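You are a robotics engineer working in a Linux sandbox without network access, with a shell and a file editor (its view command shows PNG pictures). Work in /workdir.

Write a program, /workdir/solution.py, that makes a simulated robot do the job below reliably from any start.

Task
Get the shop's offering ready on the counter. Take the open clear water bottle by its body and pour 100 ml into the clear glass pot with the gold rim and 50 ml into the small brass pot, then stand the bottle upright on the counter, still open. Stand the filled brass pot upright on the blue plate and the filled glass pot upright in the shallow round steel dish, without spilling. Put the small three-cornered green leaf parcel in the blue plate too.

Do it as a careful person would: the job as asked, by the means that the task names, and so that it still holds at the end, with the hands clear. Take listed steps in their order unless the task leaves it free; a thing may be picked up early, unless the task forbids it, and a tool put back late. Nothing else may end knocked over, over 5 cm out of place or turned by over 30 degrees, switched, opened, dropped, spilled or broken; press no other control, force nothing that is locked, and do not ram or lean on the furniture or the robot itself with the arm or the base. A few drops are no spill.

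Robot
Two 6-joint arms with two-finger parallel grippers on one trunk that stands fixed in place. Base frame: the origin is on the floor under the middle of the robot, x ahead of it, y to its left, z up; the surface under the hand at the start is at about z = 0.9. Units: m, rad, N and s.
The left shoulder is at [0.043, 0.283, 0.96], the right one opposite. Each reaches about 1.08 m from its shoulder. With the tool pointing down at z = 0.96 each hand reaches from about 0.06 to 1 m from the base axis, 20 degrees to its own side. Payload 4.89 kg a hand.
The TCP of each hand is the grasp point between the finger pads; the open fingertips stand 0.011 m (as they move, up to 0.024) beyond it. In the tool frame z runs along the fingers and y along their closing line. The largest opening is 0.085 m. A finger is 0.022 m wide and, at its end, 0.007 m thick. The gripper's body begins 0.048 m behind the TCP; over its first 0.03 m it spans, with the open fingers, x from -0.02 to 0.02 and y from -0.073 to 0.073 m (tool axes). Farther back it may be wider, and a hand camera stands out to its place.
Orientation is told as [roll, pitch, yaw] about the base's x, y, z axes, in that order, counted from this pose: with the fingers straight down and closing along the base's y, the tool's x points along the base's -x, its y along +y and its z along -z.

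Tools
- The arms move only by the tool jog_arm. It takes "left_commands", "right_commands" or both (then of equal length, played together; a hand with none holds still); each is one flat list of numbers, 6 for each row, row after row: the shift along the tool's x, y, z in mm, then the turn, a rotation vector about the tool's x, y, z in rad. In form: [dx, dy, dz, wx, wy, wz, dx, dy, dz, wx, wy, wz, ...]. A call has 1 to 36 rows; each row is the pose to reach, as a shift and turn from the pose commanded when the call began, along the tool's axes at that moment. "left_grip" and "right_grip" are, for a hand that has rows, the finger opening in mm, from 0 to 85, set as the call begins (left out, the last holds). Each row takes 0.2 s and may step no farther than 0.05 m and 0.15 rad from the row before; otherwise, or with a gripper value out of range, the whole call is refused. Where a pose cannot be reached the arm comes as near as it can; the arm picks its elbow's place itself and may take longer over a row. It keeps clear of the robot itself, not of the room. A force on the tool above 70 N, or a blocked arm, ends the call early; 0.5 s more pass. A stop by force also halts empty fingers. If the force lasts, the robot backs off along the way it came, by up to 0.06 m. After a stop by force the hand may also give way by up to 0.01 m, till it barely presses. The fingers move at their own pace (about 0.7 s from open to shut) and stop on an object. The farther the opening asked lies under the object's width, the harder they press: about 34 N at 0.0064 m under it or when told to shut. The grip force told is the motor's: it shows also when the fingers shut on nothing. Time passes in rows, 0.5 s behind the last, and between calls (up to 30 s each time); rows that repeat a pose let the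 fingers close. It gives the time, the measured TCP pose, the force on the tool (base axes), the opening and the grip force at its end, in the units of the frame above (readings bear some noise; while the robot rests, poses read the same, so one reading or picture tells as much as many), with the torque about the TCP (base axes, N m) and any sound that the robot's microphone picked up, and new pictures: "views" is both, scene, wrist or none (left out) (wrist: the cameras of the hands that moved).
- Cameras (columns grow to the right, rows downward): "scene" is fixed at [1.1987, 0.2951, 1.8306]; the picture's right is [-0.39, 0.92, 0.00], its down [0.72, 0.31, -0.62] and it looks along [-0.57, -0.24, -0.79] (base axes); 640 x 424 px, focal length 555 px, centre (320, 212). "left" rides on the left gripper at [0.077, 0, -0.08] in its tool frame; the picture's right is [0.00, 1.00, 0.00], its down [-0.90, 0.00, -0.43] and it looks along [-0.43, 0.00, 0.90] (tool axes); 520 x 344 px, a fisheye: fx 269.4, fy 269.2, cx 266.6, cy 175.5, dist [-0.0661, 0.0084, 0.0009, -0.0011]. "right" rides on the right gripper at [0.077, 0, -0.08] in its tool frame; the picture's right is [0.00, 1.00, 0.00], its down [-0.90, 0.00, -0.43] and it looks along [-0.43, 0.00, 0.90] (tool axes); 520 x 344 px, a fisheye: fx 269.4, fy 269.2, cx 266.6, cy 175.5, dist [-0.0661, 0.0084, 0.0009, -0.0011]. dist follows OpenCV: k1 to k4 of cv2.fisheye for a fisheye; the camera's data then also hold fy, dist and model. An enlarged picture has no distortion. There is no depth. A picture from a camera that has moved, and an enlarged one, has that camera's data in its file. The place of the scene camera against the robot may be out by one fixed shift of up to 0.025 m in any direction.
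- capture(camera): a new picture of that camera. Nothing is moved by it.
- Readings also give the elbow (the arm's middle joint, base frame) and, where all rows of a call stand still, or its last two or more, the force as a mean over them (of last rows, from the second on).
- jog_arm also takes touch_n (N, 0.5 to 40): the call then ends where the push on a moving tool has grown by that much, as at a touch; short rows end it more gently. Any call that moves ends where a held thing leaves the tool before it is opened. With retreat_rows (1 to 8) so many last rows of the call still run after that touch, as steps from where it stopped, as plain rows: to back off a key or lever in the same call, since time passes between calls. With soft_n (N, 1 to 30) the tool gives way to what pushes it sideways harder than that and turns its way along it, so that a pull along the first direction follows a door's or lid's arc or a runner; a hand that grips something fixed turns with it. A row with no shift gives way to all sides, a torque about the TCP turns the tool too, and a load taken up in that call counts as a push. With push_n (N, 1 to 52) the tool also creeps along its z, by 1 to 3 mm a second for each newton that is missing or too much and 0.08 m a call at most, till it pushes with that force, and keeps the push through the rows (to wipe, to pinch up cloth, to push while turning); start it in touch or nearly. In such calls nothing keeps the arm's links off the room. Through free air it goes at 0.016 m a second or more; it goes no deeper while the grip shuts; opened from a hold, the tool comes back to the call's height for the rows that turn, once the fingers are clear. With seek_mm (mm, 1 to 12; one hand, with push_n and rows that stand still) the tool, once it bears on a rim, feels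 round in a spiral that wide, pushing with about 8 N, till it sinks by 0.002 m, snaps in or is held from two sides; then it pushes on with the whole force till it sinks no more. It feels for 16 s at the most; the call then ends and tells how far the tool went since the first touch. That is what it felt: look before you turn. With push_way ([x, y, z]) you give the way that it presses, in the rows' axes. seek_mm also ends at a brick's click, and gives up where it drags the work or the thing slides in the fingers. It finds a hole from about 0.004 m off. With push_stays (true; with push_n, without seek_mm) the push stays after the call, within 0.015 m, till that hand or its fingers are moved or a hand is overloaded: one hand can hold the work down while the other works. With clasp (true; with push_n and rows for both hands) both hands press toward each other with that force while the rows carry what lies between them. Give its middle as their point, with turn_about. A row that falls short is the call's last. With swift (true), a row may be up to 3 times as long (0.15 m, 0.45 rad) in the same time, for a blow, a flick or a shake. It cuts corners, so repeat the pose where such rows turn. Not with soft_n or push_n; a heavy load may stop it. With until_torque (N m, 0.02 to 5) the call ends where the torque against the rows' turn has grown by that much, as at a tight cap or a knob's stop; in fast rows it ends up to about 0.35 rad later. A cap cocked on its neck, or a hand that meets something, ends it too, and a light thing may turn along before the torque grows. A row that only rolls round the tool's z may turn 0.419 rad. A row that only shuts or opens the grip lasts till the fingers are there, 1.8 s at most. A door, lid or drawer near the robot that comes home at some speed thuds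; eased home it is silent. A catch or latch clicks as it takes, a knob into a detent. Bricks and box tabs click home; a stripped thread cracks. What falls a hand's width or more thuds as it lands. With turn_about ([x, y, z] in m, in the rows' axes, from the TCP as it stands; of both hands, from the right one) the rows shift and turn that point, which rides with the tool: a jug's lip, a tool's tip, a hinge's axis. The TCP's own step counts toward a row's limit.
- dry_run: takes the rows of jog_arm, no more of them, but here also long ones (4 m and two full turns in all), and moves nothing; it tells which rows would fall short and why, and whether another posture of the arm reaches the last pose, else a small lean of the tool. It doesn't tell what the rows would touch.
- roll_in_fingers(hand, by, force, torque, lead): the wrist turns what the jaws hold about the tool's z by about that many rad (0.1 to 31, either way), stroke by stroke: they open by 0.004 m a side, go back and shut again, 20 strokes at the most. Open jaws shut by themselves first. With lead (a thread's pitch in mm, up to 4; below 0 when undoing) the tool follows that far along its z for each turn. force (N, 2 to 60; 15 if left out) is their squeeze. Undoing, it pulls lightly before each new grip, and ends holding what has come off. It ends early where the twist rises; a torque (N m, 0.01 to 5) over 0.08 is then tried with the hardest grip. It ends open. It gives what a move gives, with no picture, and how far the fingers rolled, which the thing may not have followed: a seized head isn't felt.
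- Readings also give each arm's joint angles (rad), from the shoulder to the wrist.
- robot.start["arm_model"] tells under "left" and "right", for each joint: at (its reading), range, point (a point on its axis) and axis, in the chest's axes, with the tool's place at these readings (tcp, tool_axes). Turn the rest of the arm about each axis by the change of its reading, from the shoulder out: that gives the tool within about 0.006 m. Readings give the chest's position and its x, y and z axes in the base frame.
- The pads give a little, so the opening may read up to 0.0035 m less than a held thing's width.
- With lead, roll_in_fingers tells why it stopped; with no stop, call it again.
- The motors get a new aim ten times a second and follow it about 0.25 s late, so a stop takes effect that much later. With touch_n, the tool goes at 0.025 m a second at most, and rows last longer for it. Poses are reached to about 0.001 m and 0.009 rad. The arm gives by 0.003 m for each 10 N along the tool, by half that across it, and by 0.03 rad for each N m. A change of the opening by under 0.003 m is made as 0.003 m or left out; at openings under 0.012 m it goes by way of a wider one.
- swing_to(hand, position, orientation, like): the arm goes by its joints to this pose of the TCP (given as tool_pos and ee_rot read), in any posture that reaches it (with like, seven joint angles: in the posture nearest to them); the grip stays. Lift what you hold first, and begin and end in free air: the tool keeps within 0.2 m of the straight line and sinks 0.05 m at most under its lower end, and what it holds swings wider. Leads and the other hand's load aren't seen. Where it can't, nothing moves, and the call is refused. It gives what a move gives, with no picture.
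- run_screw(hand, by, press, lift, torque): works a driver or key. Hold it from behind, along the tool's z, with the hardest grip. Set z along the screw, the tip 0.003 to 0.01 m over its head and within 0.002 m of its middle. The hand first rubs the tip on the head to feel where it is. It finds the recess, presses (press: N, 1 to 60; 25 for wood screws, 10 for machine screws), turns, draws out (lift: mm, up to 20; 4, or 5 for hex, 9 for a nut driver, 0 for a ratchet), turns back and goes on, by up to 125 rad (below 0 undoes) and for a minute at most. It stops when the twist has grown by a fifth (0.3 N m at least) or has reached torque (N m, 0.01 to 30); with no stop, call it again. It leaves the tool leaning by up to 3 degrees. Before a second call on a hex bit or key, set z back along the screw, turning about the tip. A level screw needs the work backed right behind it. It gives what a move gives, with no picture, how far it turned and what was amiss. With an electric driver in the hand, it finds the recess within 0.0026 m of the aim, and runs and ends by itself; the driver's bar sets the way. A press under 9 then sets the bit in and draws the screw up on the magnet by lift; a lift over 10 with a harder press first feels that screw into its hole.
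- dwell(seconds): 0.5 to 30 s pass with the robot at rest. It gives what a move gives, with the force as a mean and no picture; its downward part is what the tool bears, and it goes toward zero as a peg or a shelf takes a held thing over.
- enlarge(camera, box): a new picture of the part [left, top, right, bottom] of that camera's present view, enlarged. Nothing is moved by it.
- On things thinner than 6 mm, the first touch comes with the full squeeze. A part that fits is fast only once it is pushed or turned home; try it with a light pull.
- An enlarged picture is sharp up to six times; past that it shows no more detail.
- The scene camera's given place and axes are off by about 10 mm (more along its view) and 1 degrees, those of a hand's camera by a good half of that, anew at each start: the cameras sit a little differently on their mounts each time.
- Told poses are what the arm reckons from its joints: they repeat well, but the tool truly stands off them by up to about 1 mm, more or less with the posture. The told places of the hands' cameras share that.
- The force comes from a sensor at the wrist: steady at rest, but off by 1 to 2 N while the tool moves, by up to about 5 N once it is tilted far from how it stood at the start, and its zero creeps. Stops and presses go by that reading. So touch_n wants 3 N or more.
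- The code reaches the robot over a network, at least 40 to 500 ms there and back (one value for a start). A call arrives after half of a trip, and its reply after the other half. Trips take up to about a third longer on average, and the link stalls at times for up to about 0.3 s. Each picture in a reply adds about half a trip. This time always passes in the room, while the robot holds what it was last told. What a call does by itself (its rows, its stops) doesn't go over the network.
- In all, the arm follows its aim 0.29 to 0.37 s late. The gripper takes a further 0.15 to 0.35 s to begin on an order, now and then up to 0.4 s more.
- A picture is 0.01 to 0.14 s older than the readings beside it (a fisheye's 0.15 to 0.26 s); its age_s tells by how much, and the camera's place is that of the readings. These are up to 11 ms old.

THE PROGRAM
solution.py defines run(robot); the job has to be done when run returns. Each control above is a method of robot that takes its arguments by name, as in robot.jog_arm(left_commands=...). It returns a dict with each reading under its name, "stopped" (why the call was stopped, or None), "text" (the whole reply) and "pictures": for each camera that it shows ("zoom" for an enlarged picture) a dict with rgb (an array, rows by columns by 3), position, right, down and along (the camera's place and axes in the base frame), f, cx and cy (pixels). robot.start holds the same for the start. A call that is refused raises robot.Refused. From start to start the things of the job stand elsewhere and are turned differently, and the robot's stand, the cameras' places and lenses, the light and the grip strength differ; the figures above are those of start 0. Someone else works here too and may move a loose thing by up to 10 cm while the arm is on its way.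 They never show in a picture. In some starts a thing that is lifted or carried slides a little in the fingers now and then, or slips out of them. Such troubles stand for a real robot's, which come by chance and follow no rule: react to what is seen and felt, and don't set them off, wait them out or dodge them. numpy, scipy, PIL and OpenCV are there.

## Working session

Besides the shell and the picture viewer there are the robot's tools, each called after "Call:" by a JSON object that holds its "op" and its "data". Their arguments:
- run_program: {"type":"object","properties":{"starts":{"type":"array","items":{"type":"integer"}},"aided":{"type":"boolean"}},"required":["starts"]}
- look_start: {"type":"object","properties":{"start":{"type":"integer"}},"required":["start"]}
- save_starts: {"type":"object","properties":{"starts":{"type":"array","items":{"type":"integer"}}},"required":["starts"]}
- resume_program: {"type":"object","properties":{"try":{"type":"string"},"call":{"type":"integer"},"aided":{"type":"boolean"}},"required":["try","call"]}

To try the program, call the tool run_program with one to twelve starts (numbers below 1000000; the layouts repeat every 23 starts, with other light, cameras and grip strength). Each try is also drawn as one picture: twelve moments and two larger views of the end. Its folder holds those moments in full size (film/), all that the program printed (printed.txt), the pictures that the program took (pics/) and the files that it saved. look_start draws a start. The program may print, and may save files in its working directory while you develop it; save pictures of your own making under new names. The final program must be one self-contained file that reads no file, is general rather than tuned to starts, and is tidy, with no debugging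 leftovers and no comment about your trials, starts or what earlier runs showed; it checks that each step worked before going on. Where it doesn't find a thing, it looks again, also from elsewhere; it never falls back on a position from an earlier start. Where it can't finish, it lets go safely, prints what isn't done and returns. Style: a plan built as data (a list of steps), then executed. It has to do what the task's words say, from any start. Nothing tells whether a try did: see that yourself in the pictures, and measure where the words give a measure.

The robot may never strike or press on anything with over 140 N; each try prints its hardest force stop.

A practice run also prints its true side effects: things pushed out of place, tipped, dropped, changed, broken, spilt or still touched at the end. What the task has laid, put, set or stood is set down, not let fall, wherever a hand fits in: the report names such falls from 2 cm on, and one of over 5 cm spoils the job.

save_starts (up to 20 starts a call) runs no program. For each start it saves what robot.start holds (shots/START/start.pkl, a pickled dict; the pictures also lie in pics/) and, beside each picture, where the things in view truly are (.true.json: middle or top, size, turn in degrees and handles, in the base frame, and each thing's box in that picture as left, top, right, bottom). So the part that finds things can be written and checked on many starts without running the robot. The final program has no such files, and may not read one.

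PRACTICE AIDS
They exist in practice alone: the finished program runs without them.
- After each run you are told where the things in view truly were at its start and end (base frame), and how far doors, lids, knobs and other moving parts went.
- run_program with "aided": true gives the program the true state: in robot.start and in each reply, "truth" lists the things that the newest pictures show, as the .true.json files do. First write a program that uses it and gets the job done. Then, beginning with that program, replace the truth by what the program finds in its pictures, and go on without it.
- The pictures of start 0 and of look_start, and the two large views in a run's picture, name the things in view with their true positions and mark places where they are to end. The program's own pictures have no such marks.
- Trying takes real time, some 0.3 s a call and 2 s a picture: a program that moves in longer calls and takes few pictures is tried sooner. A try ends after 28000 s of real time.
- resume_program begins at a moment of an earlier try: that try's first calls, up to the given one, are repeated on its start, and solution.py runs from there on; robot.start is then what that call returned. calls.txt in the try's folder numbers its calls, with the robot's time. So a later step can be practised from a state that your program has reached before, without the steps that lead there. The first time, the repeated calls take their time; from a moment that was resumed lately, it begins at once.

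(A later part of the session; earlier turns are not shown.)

```bash
cd /workdir; cat src/a_head.py src/b_things.py src/d_arms.py src/e_water.py
```

```text
"""Get the shop's offering ready: pour two measures of water and arrange the pots and the parcel.

The things are found by fitting their outlines in enlarged pictures, which also calibrates the
cameras. Arm poses are chosen with a sphere model of the robot. The water is poured in doses that
follow from the bottle's tilt, and each dose is measured by the water level in the bottle.
"""
from collections import namedtuple
from copy import copy
from dataclasses import dataclass, field, replace
from functools import cached_property
from itertools import product

import cv2
import numpy as np
from scipy.ndimage import gaussian_filter1d, maximum_filter
from scipy.optimize import brentq, least_squares
from scipy.spatial.transform import Rotation

# ---------------------------------------------------------------------------------------------
# Geometry
# ---------------------------------------------------------------------------------------------

X, Y, UP = np.eye(3)
TOOL_DOWN = np.diag([-1.0, 1.0, -1.0])
COUNTER_Z = 0.9


def turn(vector):
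    """Rotation matrix of a rotation vector."""
    return cv2.Rodrigues(np.asarray(vector, float))[0]


def turn_vector(matrix):
    return Rotation.from_matrix(matrix).as_rotvec()


def heading(angle):
    """Level unit vector(s) at an azimuth."""
    return np.stack([np.cos(angle), np.sin(angle), np.zeros_like(angle)], -1)


def azimuth(vector):
    return float(np.arctan2(vector[1], vector[0]))


def wrapped(angle):
    return (angle + np.pi) % (2 * np.pi) - np.pi


def length(vectors):
    return np.linalg.norm(vectors, axis=-1)


def unit(vectors):
    return vectors / np.maximum(length(vectors), 1e-12)[..., None]


def ramp(values, zero, one):
    """0 at `zero`, 1 at `one`, clipped outside."""
    return np.clip((values - zero) / (one - zero), 0.0, 1.0)


def eased(count):
    """Shares of a way, in `count` steps that start and end gently."""
    shares = np.arange(1, count + 1) / count
    return shares ** 2 * (3 - 2 * shares)


def circle(radius, height, count=48):
    return radius * heading(np.arange(count) * 2 * np.pi / count) + height * UP


class Pose(namedtuple("Pose", "p R")):
    """A position and an orientation; `a @ b` chains poses."""

    def __matmul__(self, other):
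        return Pose(self.p + self.R @ other.p, self.R @ other.R)

    def inverse(self):
        return Pose(-self.R.T @ self.p, self.R.T)

    def apply(self, points):
        return np.asarray(points) @ self.R.T + self.p

    def shifted(self, shift):
        return Pose(self.p + shift, self.R)

    def at_height(self, z):
        return self.shifted((z - self.p[2]) * UP)

    def gap(self, other):
        """Distance and angle to another pose."""
        cosine = (np.trace(self.R.T @ other.R) - 1) / 2
        return length(other.p - self.p), np.arccos(np.clip(cosine, -1, 1))

    def toward(self, other, shares):
        spin = turn_vector(self.R.T @ other.R)
        return [Pose(self.p + s * (other.p - self.p), self.R @ turn(s * spin)) for s in shares]


def standing(position, yaw=0.0):
    return Pose(np.array(position, float), turn(yaw * UP))


def tool_axes(bearing, dip=np.pi / 2):
    """The tool points along `bearing`, `dip` below level, with its camera underneath."""
    return turn(bearing * UP) @ turn((dip - np.pi / 2) * Y) @ TOOL_DOWN


# ---------------------------------------------------------------------------------------------
# The things
# ---------------------------------------------------------------------------------------------


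def lathe(*profile):
    return np.concatenate([circle(radius, height) for radius, height in profile])


@dataclass
class Kind:
    """Size and looks of a thing. Its frame has the origin under its middle, z up."""
    radius: float               # of the upright cylinder that holds it
    height: float
    mark: tuple                 # radius and height of the level circle by which it is known
    tint: tuple = None          # hue, hue tolerance (degrees) and least saturation
    band: float = 0.0           # half the thickness, if the mark is a thin ring
    hull: np.ndarray = None     # points that span the outline of a solid thing
    creases: tuple = None       # radii and heights of the circular edges of a thing without a tint
    range_error: float = 0.02   # relative error of the distance told by its apparent size
    least_quality: float = 0.6  # share of the outline that has to be seen
    round: bool = True

    @property
    def middle(self):
        return self.mark[1] * UP


PARCEL = np.array([[-0.0556, 0.0191, 0.0], [0.0367, 0.0191, 0.0], [0.0, -0.0219, 0.0],
                   [-0.0562, 0.0219, 0.0175], [0.0365, 0.0219, 0.0143], [-0.0002, -0.0101, 0.0195]])
KINDS = {
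    "bottle": Kind(0.034, 0.283, (0.0141, 0.267), (232, 16, 0.35), band=0.0017, range_error=0.01),
    "glass pot": Kind(0.043, 0.069, (0.0309, 0.0665), (42, 12, 0.4), band=0.003, range_error=0.005),
    "brass pot": Kind(0.029, 0.060, (0.0289, 0.0588), (36, 16, 0.45), least_quality=0.5, hull=lathe(
        (0.0166, 0.0), (0.0253, 0.0116), (0.0283, 0.0226), (0.0289, 0.0588))),
    "plate": Kind(0.110, 0.027, (0.1101, 0.0255), (206, 16, 0.3), hull=lathe((0.1101, 0.0255)),
                  range_error=0.003, least_quality=0.45),
    "dish": Kind(0.063, 0.023, (0.0605, 0.0215), range_error=1.0, least_quality=0.52, creases=(
        (0.05, 0.0025), (0.0582, 0.022), (0.0605, 0.0215), (0.0625, 0.0205))),
    "parcel": Kind(0.055, 0.020, (0.02, 0.012), (106, 33, 0.2), hull=PARCEL, range_error=1.0,
                   round=False),
    "cap": Kind(0.016, 0.016, (0.016, 0.016), (232, 16, 0.45),
                hull=lathe((0.016, 0.0), (0.016, 0.016))),
}

# How a thing is held: the height of the TCP above its foot, the opening before, the widths between
# which it is in the fingers, and the gap under it on its way, which is small so that a thing that
# slips comes to no harm.
Grip = namedtuple("Grip", "height opening widths carry")
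GRIPS = {
    "bottle": Grip(0.110, 0.085, (0.059, 0.071), 0.014),
    "glass pot": Grip(0.070, 0.085, (0.057, 0.071), 0.010),
    "brass pot": Grip(0.043, 0.078, (0.051, 0.064), 0.010),
    "parcel": Grip(0.025, 0.060, (0.010, 0.050), 0.019),
}
FLOOR_Z = COUNTER_Z + 0.004     # inside the plate and the dish
MEASURES = {"glass pot": 100.0, "brass pot": 50.0}      # ml
VESSELS = {"brass pot": "plate", "glass pot": "dish", "parcel": "plate"}


# ---------------------------------------------------------------------------------------------
# Arms
# ---------------------------------------------------------------------------------------------

SIDES = {"left": 1, "right": -1}
RIGHT_BASE = np.array([0.06, -0.42, 0.96])      # the left arm is the right one's mirror image
UPPER_ARM, FOREARM, WRIST_SIDE, WRIST_LINK, TOOL_LENGTH = 0.425, 0.392, 0.134, 0.1, 0.242
JOINT_LOW = np.array([-2.0, -1.2, 0.35, -1.0, 0.25, -2.9])
JOINT_HIGH = np.array([2.0, 1.8, 2.7, 4.6, 2.55, 2.9])
MAST = np.array([-0.04, 0.0])
OPEN = 0.085
ROW_SECONDS = 0.2
MOST_ROWS = 35
PAD_SPHERES, ARM_SPHERES = 4, 25                # the first so many spheres of an arm's model
BOTTLE_SPHERES = np.array([                     # heights and radii
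    (0.028, 0.037), (0.06, 0.035), (0.095, 0.035), (0.13, 0.035), (0.165, 0.035),
    (0.195, 0.034), (0.225, 0.027), (0.25, 0.018), (0.272, 0.016)])


class Trouble(Exception):
    """Something did not go as planned; the step that met it is tried again."""


class Slip(Trouble):
    """A load has left the fingers, which is no reason to plan differently."""


def arm_model(side, poses, opening=OPEN):
    """Joint angles (n, 6) and covering spheres (n, m, 4) for n tool poses; NaN if out of reach."""
    mirror = np.array([1.0, -SIDES[side], 1.0])
    p = np.array([pose.p for pose in poses]) * mirror
    R = np.array([pose.R for pose in poses]) * mirror[:, None] * mirror
    tool_x, tool_z = R[:, :, 0], R[:, :, 2]

    def dot(a, b):
        return np.sum(a * b, -1)

    wrist = p - TOOL_LENGTH * tool_z - RIGHT_BASE
    with np.errstate(invalid="ignore", divide="ignore"):
        pan = np.arctan2(wrist[:, 1], wrist[:, 0]) - np.arcsin(WRIST_SIDE / length(wrist[:, :2]))
        out = heading(pan)
        aside = np.cross(UP, out)
        pitch = np.arctan2(-dot(tool_z, out), -tool_z[:, 2])
        link = np.cos(pitch)[:, None] * out - np.sin(pitch)[:, None] * UP
        forearm_end = wrist - WRIST_LINK * link - WRIST_SIDE * aside
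        bend = np.arccos((dot(forearm_end, forearm_end) - UPPER_ARM ** 2 - FOREARM ** 2)
                         / (2 * UPPER_ARM * FOREARM))
    lift = (np.arctan2(dot(forearm_end, out), forearm_end[:, 2])
            - np.arctan2(FOREARM * np.sin(bend), UPPER_ARM + FOREARM * np.cos(bend)))
    # A tool that points backward has to get there by way of the wrist's tightest fold.
    fold = np.arccos(np.clip(dot(tool_z, aside), -1, 1))
    fold = np.where((pitch > 0) & (fold > np.pi / 2), np.arccos(-length(tool_z[:, :2]).clip(0, 1)),
                    fold)
    joints = np.stack([pan, lift, bend, lift + bend - pitch, fold,
                       np.arctan2(dot(tool_x, np.cross(link, tool_z)), -dot(tool_x, link))], -1)
    elbow = UPPER_ARM * (np.sin(lift)[:, None] * out + np.cos(lift)[:, None] * UP)
    links = [(wrist - share * WRIST_LINK * link, 0.052) for share in (0, 0.5, 1)]
    links += [(forearm_end + 0.06 * aside, 0.05)]
    links += [(forearm_end + share * (elbow - forearm_end), 0.055) for share in np.arange(6) / 5]
    links += [(share * elbow + WRIST_SIDE * aside, 0.062) for share in (0.4, 0.7, 1)]
    gripper = gripper_spheres(opening)
    centres = np.concatenate([p[:, None] + gripper[:, :3] @ R.transpose(0, 2, 1),
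                              np.stack([centre for centre, _ in links], 1) + RIGHT_BASE], 1)
    radii = np.r_[gripper[:, 3], [radius for _, radius in links]]
    return joints, with_radii(centres * mirror, radii)


def gripper_spheres(opening):
    """Spheres over the gripper and its camera, in the tool frame, from the finger pads back."""
    half = opening / 2
    fingers = [(0, side * y, z, radius) for y, z, radius in (
        (half + 0.003, 0.008, 0.011), (half + 0.005, -0.012, 0.012),
        (half + 0.012, -0.04, 0.02), (0.045, -0.07, 0.025)) for side in (1, -1)]
    return np.array(fingers + [(0.077, 0, -0.09, 0.028), (0, 0, -0.095, 0.04),
                               (0, 0, -0.14, 0.042), (0, 0, -0.19, 0.045)])


def with_radii(centres, radii):
    return np.concatenate([centres, np.broadcast_to(radii, centres.shape[:-1])[..., None]], -1)


def thing_spheres(name, pose):
    kind = KINDS[name]
    if name == "bottle":
        centres, radii = BOTTLE_SPHERES[:, :1] * UP, BOTTLE_SPHERES[:, 1]
    elif name == "parcel":
        corners = kind.hull[:3]
        centres, radii = 0.01 * UP + 0.85 * np.r_[corners, -corners / 2, [[0, 0, 0]]], 0.01
    else:
        centres, radii = [kind.height / 2 * UP], 1.05 * kind.radius
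    return with_radii(pose.apply(centres), radii)


def outside(*gaps):
    """Distance to a box or cylinder from the signed gaps to its faces."""
    gaps = np.stack(np.broadcast_arrays(*gaps))
    return np.linalg.norm(np.maximum(gaps, 0), axis=0) + np.minimum(gaps.max(0), 0)


def sphere_gaps(spheres, others):
    """Least gap from each of n sets of spheres to the other spheres."""
    others = others.reshape(-1, 4)
    gaps = length(spheres[:, :, None, :3] - others[:, :3]) - spheres[:, :, None, 3] - others[:, 3]
    return gaps.min((1, 2))


class Link:
    """The robot's controls, with the newest readings."""

    def __init__(self, robot):
        self.robot, self.readings = robot, robot.start

    def call(self, control, **arguments):
        try:
            reply = getattr(self.robot, control)(**arguments)
        except self.robot.Refused as refusal:
            raise Trouble(f"{control} was refused: {refusal}") from refusal
        self.readings = {**self.readings, **reply}
        return reply


class Hand:
    """One arm with its gripper, and what it holds."""

    def __init__(self, link, side):
        self.link, self.side = link, side
        self.held = None            # name of the thing held
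        self.hold = None            # its pose in the tool frame
        self.origin = None          # where it was taken from
        # Rows count from the axes that were last commanded; the readings scatter round these.
        self.commanded = self.pose.R

    def reading(self, name):
        return np.array(self.link.readings[f"{self.side}_{name}"], float)

    @property
    def pose(self):
        axes = Rotation.from_euler("xyz", self.reading("ee_rot")).as_matrix() @ TOOL_DOWN
        return Pose(self.reading("tool_pos"), axes)

    @property
    def load(self):
        """The pose of the thing held."""
        return self.pose @ self.hold

    @property
    def tilt(self):
        """How far the thing held leans."""
        return float(np.arccos(np.clip(self.load.R[2, 2], -1, 1)))

    @property
    def opening(self):
        return float(self.reading("grip_width"))

    def rows(self, poses):
        back = Pose(self.pose.p, self.commanded).inverse()
        steps = [back @ pose for pose in poses]
        flat = np.ravel([np.r_[1000 * step.p, turn_vector(step.R)] for step in steps])
        return {f"{self.side}_commands": flat.tolist()}

    def play(self, poses, **options):
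        """Go through rows of poses; returns why the call was stopped, or None."""
        stopped = self.link.call("jog_arm", **self.rows(poses), **options)["stopped"]
        astray = stopped or self.pose.gap(poses[-1])[1] > 0.02
        self.commanded = poses[-1].toward(self.pose, [1.0 if astray else 0.2])[0].R
        if stopped and "left the tool" in stopped:
            self.link.call("dwell", seconds=1.0)
            raise Slip(f"the {self.held} has slipped out of the fingers")
        return stopped

    def can_follow(self, poses):
        return "every row is in reach" in self.link.call("dry_run", **self.rows(poses))["text"]

    def follow(self, poses):
        """Go through rows of poses and check that the last one was reached."""
        stopped = self.play(poses)
        if stopped:
            raise Trouble(stopped)
        distance, angle = self.pose.gap(poses[-1])
        if distance > 0.008 or angle > 0.05:
            raise Trouble(f"the {self.side} hand fell short of its pose")

    def legs(self, start, goal):
        """A straight way as lists of rows that ease in and out, and more slowly with a load."""
        distance, angle = start.gap(goal)
        joints, _ = arm_model(self.side, start.toward(goal, np.linspace(0, 1, 21)))
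        sweep = 20 * np.abs(np.nan_to_num(wrapped(np.diff(joints, axis=0)))).max()
        way = max(distance, angle / 3, min(sweep / 8, angle))
        speed, acceleration = (0.16, 0.5) if self.held else (0.22, 1.0)
        seconds = max(1.5 * way / speed, np.sqrt(6 * way / acceleration))
        count = int(np.ceil(seconds / ROW_SECONDS))
        if count > MOST_ROWS:
            middle = start.toward(goal, [0.5])[0]
            return self.legs(start, middle) + self.legs(middle, goal)
        return [start.toward(goal, eased(count))] if way > 0.0005 else []

    def move(self, *corners):
        """Go straight from pose to pose, in as few calls as may be."""
        calls = []
        for start, goal in zip((self.pose, *corners), corners):
            for leg in self.legs(start, goal):
                if calls and len(calls[-1]) + len(leg) <= MOST_ROWS:
                    calls[-1] += leg
                else:
                    calls.append(leg)
        for poses in calls:
            self.follow(poses + poses[-1:])

    def lower(self, depth, free=0.0):
        """Go down by `depth` at the most, gently after the `free` part; tells of a touch."""
        free = max(free, 0.0)
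        depths = np.r_[np.arange(free, 0, -0.005)[::-1], np.arange(depth, free, -0.002)[::-1]]
        poses = [self.pose.shifted(-down * UP) for down in depths]
        return self.play(poses, touch_n=3.5) is not None

    def grip(self, opening):
        self.link.call("jog_arm", **{f"{self.side}_commands": [0.0] * 24,
                                     f"{self.side}_grip": 1000 * min(opening, OPEN)})

    def grips(self, name):
        least, most = GRIPS[name].widths
        return least < self.opening < most

    def model(self, poses, opening=None, load=None):
        """Joints and spheres of the arm at tool poses, with a load: (name, pose in the tool)."""
        joints, spheres = arm_model(self.side, poses, opening or self.opening)
        name, hold = load or (self.held, self.hold)
        if name:
            carried = [thing_spheres(name, pose @ hold) for pose in poses]
            spheres = np.concatenate([spheres, carried], 1)
        return joints, spheres

    def spheres(self, poses=None, loaded=True):
        spheres = self.model(poses or [self.pose])[1][:, :None if loaded else ARM_SPHERES]
        return spheres[np.isfinite(spheres).all(-1)]

# ---------------------------------------------------------------------------------------------
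# Water
# ---------------------------------------------------------------------------------------------

MOUTH_Z = KINDS["bottle"].height
SLICES = np.arange(0.0025, MOUTH_Z, 0.001)
BORE = np.interp(SLICES, [0.0, 0.2, 0.215, 0.262], [0.0328, 0.0328, 0.0297, 0.0118])
MENISCUS = 0.0007                       # the shoreline shows so far inside the wall
FILLS = np.cumsum(np.pi * BORE ** 2) * 1e3
LIP = np.array([0.0128, 0.0, MOUTH_Z])
SILL = 0.0017                           # water begins to run when it stands so far above the lip
WEIR_HEAD, WEIR_FLOW = 0.005, 14.0      # ml/s at this head; the flow goes with the head's square
CALM_FLOW = 13.0                        # ml/s
RUN_ON = 0.6                            # seconds for which the stream outlasts its rows
POURING_ROWS = (5, 28)                  # the least and the most for one dose
READY_GAP = 0.06                        # rad short of the tilt at which the water runs
BACK_STEPS = 0.11 * np.array([1, 2, 2.5, 2.5, 2.5])
# Too much cannot be taken back, and long doses err most, so each leaves some for the next one.
MISSING = (0.0, 7.0, 28.0, 50.0, 100.0)
DOSES = (0.0, 7.0, 21.0, 33.0, 72.0)


def upright_volume(level):
    """Millilitres in the upright bottle at a water level."""
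    return float(np.interp(level, SLICES + 0.0005, FILLS))


def upright_level(volume):
    return float(np.interp(volume, FILLS, SLICES + 0.0005))


def tilted_volume(tilt, head):
    """Millilitres in the tilted bottle when the water stands `head` above the sill."""
    tilt = np.asarray(tilt)[..., None]
    shore = BORE[-1] + ((SLICES - MOUTH_Z) * np.cos(tilt) - SILL - head) / np.sin(tilt)
    shore = np.clip(shore / BORE, -1, 1)
    return 1e3 * np.sum(BORE ** 2 * (np.arccos(shore) - shore * np.sqrt(1 - shore ** 2)), -1)


def brim_tilt(volume, head=0.0):
    """The tilt at which the water begins to run, or stands `head` higher."""
    return brentq(lambda tilt: tilted_volume(tilt, head) - volume, 0.5, 2.2)


def dose_tilts(volume, dose):
    """Tilts, row by row, that let a dose out in an even stream and then cut the stream off."""
    count = int(np.clip(np.ceil(dose / CALM_FLOW / ROW_SECONDS), *POURING_ROWS))
    head = WEIR_HEAD * np.sqrt(dose / (count * ROW_SECONDS + RUN_ON) / WEIR_FLOW)
    tilts = [brim_tilt(volume - out, head) for out in np.linspace(0, dose, count + 1)]
    return np.r_[(brim_tilt(volume) - READY_GAP + tilts[0]) / 2, tilts, tilts[-1] - BACK_STEPS]


def water_level(picture, bottle, levels):
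    """Which of the levels the water has, and the share of its shoreline that was seen there."""
    shores = (np.interp(levels, SLICES, BORE - MENISCUS)[:, None, None] * circle(1, 0, 72)
              + bottle.apply(levels[:, None, None] * UP))
    aside = unit(np.cross(UP, bottle.p - picture.pose.p))
    scores = np.array([picture.edge_share(shores + shift * aside, 1.5)
                       for shift in np.linspace(-0.006, 0.006, 25)])
    best = gaussian_filter1d(scores, 4.0).max(0).argmax()
    return levels[best], scores[:, max(best - 3, 0):best + 4].max()
```

```bash
cd /workdir; cat src/f_eyes.py; cat x_debug.py
```

```text
# ---------------------------------------------------------------------------------------------
# Looking
# ---------------------------------------------------------------------------------------------

CAMERAS = ("scene", "left", "right")
MOUNT_ERRORS = np.repeat([[0.014, 0.012], [0.006, 0.007], [0.006, 0.007]], 3, 1)    # m, rad
BEARING_ERROR = 0.0006
NUDGE = 0.13            # how far round about a thing is sought that has left its place
GLIMPSE = 0.38          # the quality of fit that is enough for a thing at its known place

# A thing's mark as one camera saw it: `point` is in the camera's frame, `place` in the base frame.
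Sighting = namedtuple("Sighting", "camera told point range_error quality place")


class Target(namedtuple("Target", "points steepness")):
    """Points to be seen, by a camera that looks down on them with a sine of `steepness` or more."""

    def share(self, view, spheres):
        """The share of the points that a camera shows past the spheres."""
        eye = view.pose.p
        spheres = spheres[length(spheres[:, :3] - eye) > spheres[:, 3]]
        rays, centres = self.points - eye, spheres[:, :3] - eye
        along = np.clip(rays @ centres.T / length(rays)[:, None] ** 2, 0, 1)
        clear = np.all(length(along[..., None] * rays[:, None] - centres) > spheres[:, 3], 1)
        steep = -unit(rays.mean(0))[2] > self.steepness
        return steep * np.mean(clear & view.shows(self.points, border=6))


def mark_target(name, place):
    return Target(place.apply(circle(*KINDS[name].mark, 16)), 0.1 if name == "bottle" else 0.4)


def neck_target(bottle):
    """The ring of the held bottle, which tells as much from any side."""
    return Target(mark_target("bottle", bottle).points, -1.0)


def shore_target(bottle, volume):
    return Target(bottle.apply(circle(BORE[0], upright_level(volume), 16)), 0.1)


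@dataclass
class Landmark:
    """The mark of a thing for as long as it stays in one place."""
    point: np.ndarray
    sightings: list = field(default_factory=list)


def miss_function(sightings):
    """A function of mounts and points: how far these miss the sightings, in standard errors."""
    cameras = [CAMERAS.index(sighting.camera) for sighting in sightings]
    eyes = np.array([sighting.told.p for sighting in sightings])
    axes = np.array([sighting.told.R for sighting in sightings])
    seen = np.array([sighting.point for sighting in sightings])
    errors = np.array([sighting.range_error for sighting in sightings]) * length(seen)
    rays = unit(seen)

    def misses(mounts, points):
        turns = Rotation.from_rotvec(mounts[:, 3:]).as_matrix()[cameras]
        local = np.einsum("nij,ni->nj", axes, points - eyes) - mounts[cameras, :3]
        off = np.einsum("nij,ni->nj", turns, local) - seen
        beyond = np.sum(off * rays, -1)
        return np.c_[(off - beyond[:, None] * rays) / BEARING_ERROR, beyond / errors]

    return misses


def slid(hold, angle, slide):
    """The bottle's pose in the tool after it has turned between the pads and slid along itself."""
    return Pose(np.zeros(3), turn(angle * Y)) @ hold @ standing(slide * UP)


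class Eyes:
    """Finds the things, keeps their places, and calibrates the cameras by them."""

    def __init__(self, link, hands):
        self.link, self.hands = link, hands
        self.corrections = np.zeros((3, 6))
        self.mounts = {camera: standing(np.zeros(3)) for camera in CAMERAS}
        pictures = link.readings["pictures"]
        self.first = {camera: Picture(camera, pictures[camera], self.mounts) for camera in CAMERAS}
        self.rides = {side: hands[side].pose.inverse() @ self.first[side].told for side in hands}
        self.tolerance = 0.03       # a thing seen farther than this from its place has moved
        self.landmarks = []
        self.current = {}           # the landmark of each thing that stands where it was seen
        self.places = {}            # the pose of each thing that is not held

    def view(self, camera, tool=None):
        """A camera as it stands now, or at another pose of its hand; the pixels are old."""
        view = copy(self.first[camera])
        if camera in self.hands:
            view.told = (tool or self.hands[camera].pose) @ self.rides[camera]
        return view

    def capture(self, camera):
        reply = self.link.call("capture", camera=camera)
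        return Picture(camera, reply["pictures"][camera], self.mounts)

    def enlarge(self, camera, centre, radius):
        view = self.view(camera)
        half = max(radius * view.pixels_per_metre(centre), 36)
        half *= np.array([1.5 if camera == "scene" else 1.0, 1.0])
        middle = view.project(centre)
        box = np.r_[np.maximum(middle - half, 0), np.minimum(middle + half, view.rgb.shape[1::-1])]
        reply = self.link.call("enlarge", camera=camera, box=[int(side) for side in box])
        return Picture(camera, reply["pictures"]["zoom"], self.mounts)

    def blockers(self, on_bottle=False, but=None):
        """Spheres over what may hide a thing; the bottle does not hide itself."""
        spheres = [hand.spheres(loaded=not on_bottle)
                   for hand in self.hands.values() if hand is not but]
        if "bottle" in self.places and not on_bottle:
            spheres.append(thing_spheres("bottle", self.places["bottle"]))
        return np.concatenate(spheres)

    def cameras_for(self, target, on_bottle=False, least=0.25):
        """The cameras that have a target in view, the best one first."""
        spheres = self.blockers(on_bottle)
        views = {camera: self.view(camera) for camera in CAMERAS}
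        shares = {camera: target.share(view, spheres) for camera, view in views.items()}
        return sorted((camera for camera in shares if shares[camera] >= least), key=lambda camera:
                      length(views[camera].pose.p - target.points[0]) / shares[camera] ** 4)

    def sight(self, camera, name, spot):
        """Look closely for a thing at a spot; gives a sighting or None."""
        kind = KINDS[name]
        reach = 0.012 + self.tolerance
        picture = self.enlarge(camera, spot + kind.middle, kind.radius + reach + 0.005)
        fit = detect(picture, name, spot, reach)
        eye, mark = picture.pose.p, fit.pose.apply(kind.middle)
        point = eye + (mark - eye) * (spot[2] + kind.mark[1] - eye[2]) / (mark - eye)[2]
        place = Pose(point - kind.middle, fit.pose.R)
        slack = 2 * self.tolerance + 4 * kind.range_error * length(point - eye)
        if fit.quality < GLIMPSE or length(mark - point) > slack or length(place.p - spot) > 0.06:
            return None
        seen = picture.pose.inverse().apply(mark)
        return Sighting(camera, picture.told, seen, kind.range_error, fit.quality, place)

    def look(self, name, elsewhere=None, most=2):
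        """Look for a thing with up to `most` cameras; tells whether it was seen.

        At its known place, a glimpse of a part of it will do.
        """
        spot = self.places[name].p if elsewhere is None else elsewhere
        plain, glimpsed = [], False
        for camera in self.cameras_for(mark_target(name, standing(spot)), name == "bottle"):
            sighting = self.sight(camera, name, spot) if len(plain) < most else None
            if sighting and sighting.quality >= KINDS[name].least_quality:
                plain.append(sighting)
            elif sighting and elsewhere is None:
                glimpsed |= length(sighting.place.p - spot) < 0.008
        if plain:
            self.record(name, sorted(plain, key=lambda sighting: -sighting.quality))
        return bool(plain) or glimpsed

    def search(self, names, area=None):
        """Seek things in new pictures, in an area or round their places; gives those not found."""
        pictures = [self.capture(camera) for camera in CAMERAS]
        missing = []
        for name in names:
            x, y, z = self.places[name].p if name in self.places else (0, 0, COUNTER_Z)
            within = area or (x - NUDGE, x + NUDGE, y - NUDGE, y + NUDGE)
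            places = candidates(pictures, name, within, z, slack=self.tolerance / 3, count=4)
            places = [place for place in places if self.vacant(name, place)]
            if not any(self.look(name, place, most=3) for place in places):
                missing.append(name)
        return missing

    def vacant(self, name, place):
        """Whether a place is not taken by another thing that could pass for this one."""
        double = {"dish": "plate", "glass pot": "brass pot", "brass pot": "glass pot"}.get(name)
        return double not in self.places or length(self.places[double].p - place) > 0.04

    def record(self, name, sightings):
        landmark = self.current.get(name)
        staying = []
        if landmark:
            misses = miss_function(sightings)(self.corrections, landmark.point)
            staying = [sighting for sighting, miss in zip(sightings, misses)
                       if length(miss[:3]) * BEARING_ERROR < self.tolerance]
        if not staying:
            landmark = self.current[name] = Landmark(sightings[0].place.apply(KINDS[name].middle))
            self.landmarks.append(landmark)
        sightings = staying or sightings
        landmark.sightings += [new for new in sightings if all(
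            length(new.told.p - old.told.p) > 0.01 for old in landmark.sightings)]
        self.places[name] = sightings[0].place
        self.calibrate()

    def calibrate(self):
        """Fit the cameras' mounts and the landmarks' places to all the sightings."""
        owners = [i for i, landmark in enumerate(self.landmarks) for _ in landmark.sightings]
        misses = miss_function([s for landmark in self.landmarks for s in landmark.sightings])
        points = np.array([landmark.point for landmark in self.landmarks])

        def unpack(values):
            return values[:18].reshape(3, 6), np.c_[values[18:].reshape(-1, 2), points[:, 2]]

        def residuals(values):
            corrections, marks = unpack(values)
            return np.r_[misses(corrections, marks[owners]).ravel(),
                         (corrections / MOUNT_ERRORS).ravel()]

        start = np.r_[self.corrections.ravel(), points[:, :2].ravel()]
        self.corrections, points = unpack(least_squares(
            residuals, start, loss="soft_l1", f_scale=1.5, x_scale=1e-3, max_nfev=12).x)
        for camera, correction in zip(CAMERAS, self.corrections):
            self.mounts[camera] = Pose(correction[:3], turn(correction[3:]))
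        for landmark, point in zip(self.landmarks, points):
            landmark.point = point
        for name, landmark in self.current.items():
            self.places[name] = Pose(landmark.point - KINDS[name].middle, self.places[name].R)

    def forget(self, name, place=None):
        """A thing has been picked up, or let go at about `place`."""
        self.current.pop(name, None)
        self.places.pop(name, None)
        if place:
            self.places[name] = place

    def sight_ring(self, camera, hand):
        """Find the ring on the neck of the held bottle, which may have turned or slid."""
        tool = hand.pose
        picture = self.enlarge(camera, hand.load.apply(KINDS["bottle"].middle - 0.01 * UP), 0.065)
        guesses = [tool @ slid(hand.hold, angle, slide) for angle, slide
                   in product(np.arange(-0.27, 0.27, 0.009), np.arange(-0.04, 0.017, 0.002))]
        centre, quality = match_ring(picture, guesses)
        seen = picture.pose.inverse().apply(centre)
        return Sighting(camera, picture.told, seen, 1.0, quality, None) if quality > 0.22 else None

    def check_hold(self, hand):
        """Measure anew how the bottle sits in the fingers; gives the error of its height."""
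        tool, ring = hand.pose, KINDS["bottle"].middle
        cameras = self.cameras_for(neck_target(hand.load), on_bottle=True)
        sightings = list(filter(None, (self.sight_ring(camera, hand) for camera in cameras)))
        if not sightings:
            raise Trouble("the neck of the held bottle is not to be seen")
        misses = miss_function(sightings)

        def residuals(values):
            point = (tool @ slid(hand.hold, *values)).apply(ring)
            return np.r_[misses(self.corrections, point).ravel(), values / [0.05, 0.008]]

        fit = least_squares(residuals, np.zeros(2), x_scale=[0.01, 0.001])
        hand.hold = slid(hand.hold, *fit.x)
        return np.sqrt(np.linalg.inv(fit.jac.T @ fit.jac)[1, 1])

    def volume(self, bottle, expected, doubt):
        """Millilitres in the upright bottle by its water level, or None if that is not seen."""
        shore = shore_target(bottle, expected)
        levels = np.arange(upright_level(expected - doubt), upright_level(expected + doubt), 0.0002)
        readings = []
        for camera in self.cameras_for(shore, on_bottle=True):
            picture = self.enlarge(camera, shore.points.mean(0), 0.07)
            level, quality = water_level(picture, bottle, levels)
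            steepness = unit(picture.pose.p - bottle.apply(level * UP))[2]
            readings.append((upright_volume(level), quality, (1 - steepness ** 2) ** 2))
        volumes, qualities, weights = np.reshape(readings, (-1, 3)).T
        # A plain shoreline counts by itself, a faint one only if another camera sees the same.
        for least_quality, least_count, spread in ((0.3, 2, 12.0), (0.44, 1, 25.0)):
            seen = qualities > least_quality
            if seen.sum() >= least_count and np.ptp(volumes[seen]) < spread:
                return float(np.average(volumes[seen], weights=weights[seen]))
        return None


# ---- development wrapper (not part of the final program) ----
import pickle, traceback, time as _time
TRUE = {'water bottle':'bottle','glass pot':'glass pot','brass pot':'brass pot','blue plate':'plate','parts dish':'dish','leaf parcel':'parcel','bottle cap':'cap'}
LOG = []; JOB = []; LINES = []
def say(*a):
    LINES.append(f"{float(JOB[0].link.readings['time']):6.1f} " + ' '.join(str(x) for x in a))
def truth(name):
    for t in JOB[0].link.readings.get('truth') or []:
        if TRUE.get(t['name']) == name: return t
def wrap(cls, name, after):
    f = getattr(cls, name)
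    def g(self, *a, **k):
        r = f(self, *a, **k); after(self, r, *a, **k); return r
    setattr(cls, name, g)
def _call(self, r, control, **a):
    LOG.append(('call', control, a, dict(r)))
    if control == 'dry_run' and 'every row' not in r['text']: say('DRY', r['text'][:230].replace('\n', ' | '))
    elif r.get('stopped') and 'touch_n' not in a: say('STOP', r['stopped'])
wrap(Link, 'call', _call)
_detect = detect; FIT = []
def detect(picture, name, near, reach):
    fit = _detect(picture, name, near, reach); FIT[:] = [picture, fit]; return fit
def _sight(self, r, camera, name, place, **k):
    picture, fit = FIT
    say('  see', name, camera, f'q{fit.quality:.2f}', (1e3 * ((r.place if r else fit.pose).p - place)).round().astype(int), ('' if r.quality >= KINDS[name].least_quality else 'GLIMPSE') if r else 'REJECT', f'#{sum(e[0]=="call" for e in LOG)}')
    LOG.append(('sight', name, camera, fit.quality, r is not None, tuple(fit.pose), tuple(picture.mounts[camera])))
wrap(Eyes, 'sight', _sight)
wrap(Eyes, 'look', lambda s, r, name, *a, **k: r or a or say('UNSEEN', name))
wrap(Job, 'land', lambda s, r, hand, place: say('LANDED', hand.held, f'slide {1e3*r:.1f}'))
wrap(Job, 'stayed', lambda s, r, name, *a: r or say('MOVED', name, s.places[name].p.round(3)))
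def _record(self, r, name, *a):
    t = truth(name)
    if t and name != 'parcel': say('  at', name, 'err', np.round(1e3 * (self.places[name].p[:2] - t['centre'][:2]), 1))
wrap(Eyes, 'record', _record)
wrap(Eyes, 'search', lambda s, r, names, area=None: say('SEARCH', names, 'missing', r))
def _hold(self, r, hand):
    LOG.append(('hold', tuple(hand.hold))); d = BOTTLE_HOLD.inverse() @ hand.hold; t = truth('bottle'); b = hand.pose @ hand.hold
    say('  hold turn', np.degrees(turn_vector(d.R))[1].round(2), 'ring', (1e3 * (d.apply([0, 0, .267]) - [0, 0, .267])).round(1), 'w', hand.opening, f'sd {1e3*r:.1f}', *(('err', (1e3 * (b.apply([0, 0, .1415]) - t['centre'])).round(1), round(np.degrees(np.arccos(min(1, b.R[2, 2]))), 1), t['tilt']) if t else ()))
wrap(Eyes, 'check_hold', _hold)
_ring = match_ring
def match_ring(picture, guesses):
    r = _ring(picture, guesses); say('  ring', picture.camera, round(r[1], 2), r[0].round(4), f'#{sum(e[0]=="call" for e in LOG)}'); return r
_level = water_level
def water_level(picture, bottle, levels):
    r = _level(picture, bottle, levels); say('  level', picture.camera, np.round(r, 4), round(upright_volume(r[0]), 1), f'#{sum(e[0]=="call" for e in LOG)}'); LOG.append(('level', picture.camera, r, tuple(bottle), tuple(picture.mounts[picture.camera]))); return r
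wrap(Eyes, 'volume', lambda s, r, *a: (say('VOLUME', r), LOG.append(('volume', r))))
wrap(Job, 'book', lambda s, r, pot, amount: say(f'  BOOK {pot} {amount:+.1f} poured {s.poured[pot]:.1f} volume {s.volume:.1f} surplus {s.surplus:.1f}'))
_tilts = dose_tilts
def dose_tilts(volume, dose):
    r = _tilts(volume, dose); say('  DOSE', round(dose, 1), 'rows', len(r) - 7, 'as if', round(volume, 1)); LOG.append(('dose', volume, dose, r)); return r
wrap(Job, 'face', lambda s, r, hand, pot: say('STANCE', hand.side, pot, np.degrees(r[:2]).round(0), r.rise))
wrap(Job, 'seize', lambda s, r, hand, name, hold: say('SEIZED', hand.side, name, hand.opening, hand.reading('grip_force')))
wrap(Hand, 'lower', lambda s, r, *a: say('  lower', r, s.pose.p.round(4)))
wrap(Planner, 'route', lambda s, r, hand, goal, **k: say('  route', hand.side, goal.p.round(2), r and (len(r), round(max(c.p[2] for c in r), 3))))
wrap(Job, '__init__', lambda s, r, robot: JOB.append(s))
_carry = carry_out
def carry_out(job, step):
    say('STEP', step.title); r = _carry(job, step); say('POURED', job.poured) if 'pour' in step.title else 0
    return r and step.title != globals().get('LAST')
_print = print
def print(*a): say('PRINT', *a); _print(*a)
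_run = run
def run(robot):
    t0 = _time.time(), _time.process_time()
    try: _run(robot); say('REAL', round(_time.time() - t0[0]), 'CPU', round(_time.process_time() - t0[1]), 'PICS', sum(bool(e[0] == 'call' and e[3].get('pictures')) for e in LOG))
    except Exception: say(traceback.format_exc()); _print('CRASH', traceback.format_exc()[-400:])
    for e in LOG:
        if e[0] == 'call' and e[3].get('pictures'):
            e[3]['pictures'] = {c: {**d, 'rgb': cv2.imencode('.jpg', np.asarray(d['rgb'])[..., ::-1], [1, 96, cv2.IMWRITE_JPEG_SAMPLING_FACTOR, cv2.IMWRITE_JPEG_SAMPLING_FACTOR_444])[1]} for c, d in e[3]['pictures'].items()}
    open('log.txt', 'w').write('\n'.join(LINES) + '\n'); pickle.dump(LOG, open('log.pkl', 'wb'))
```

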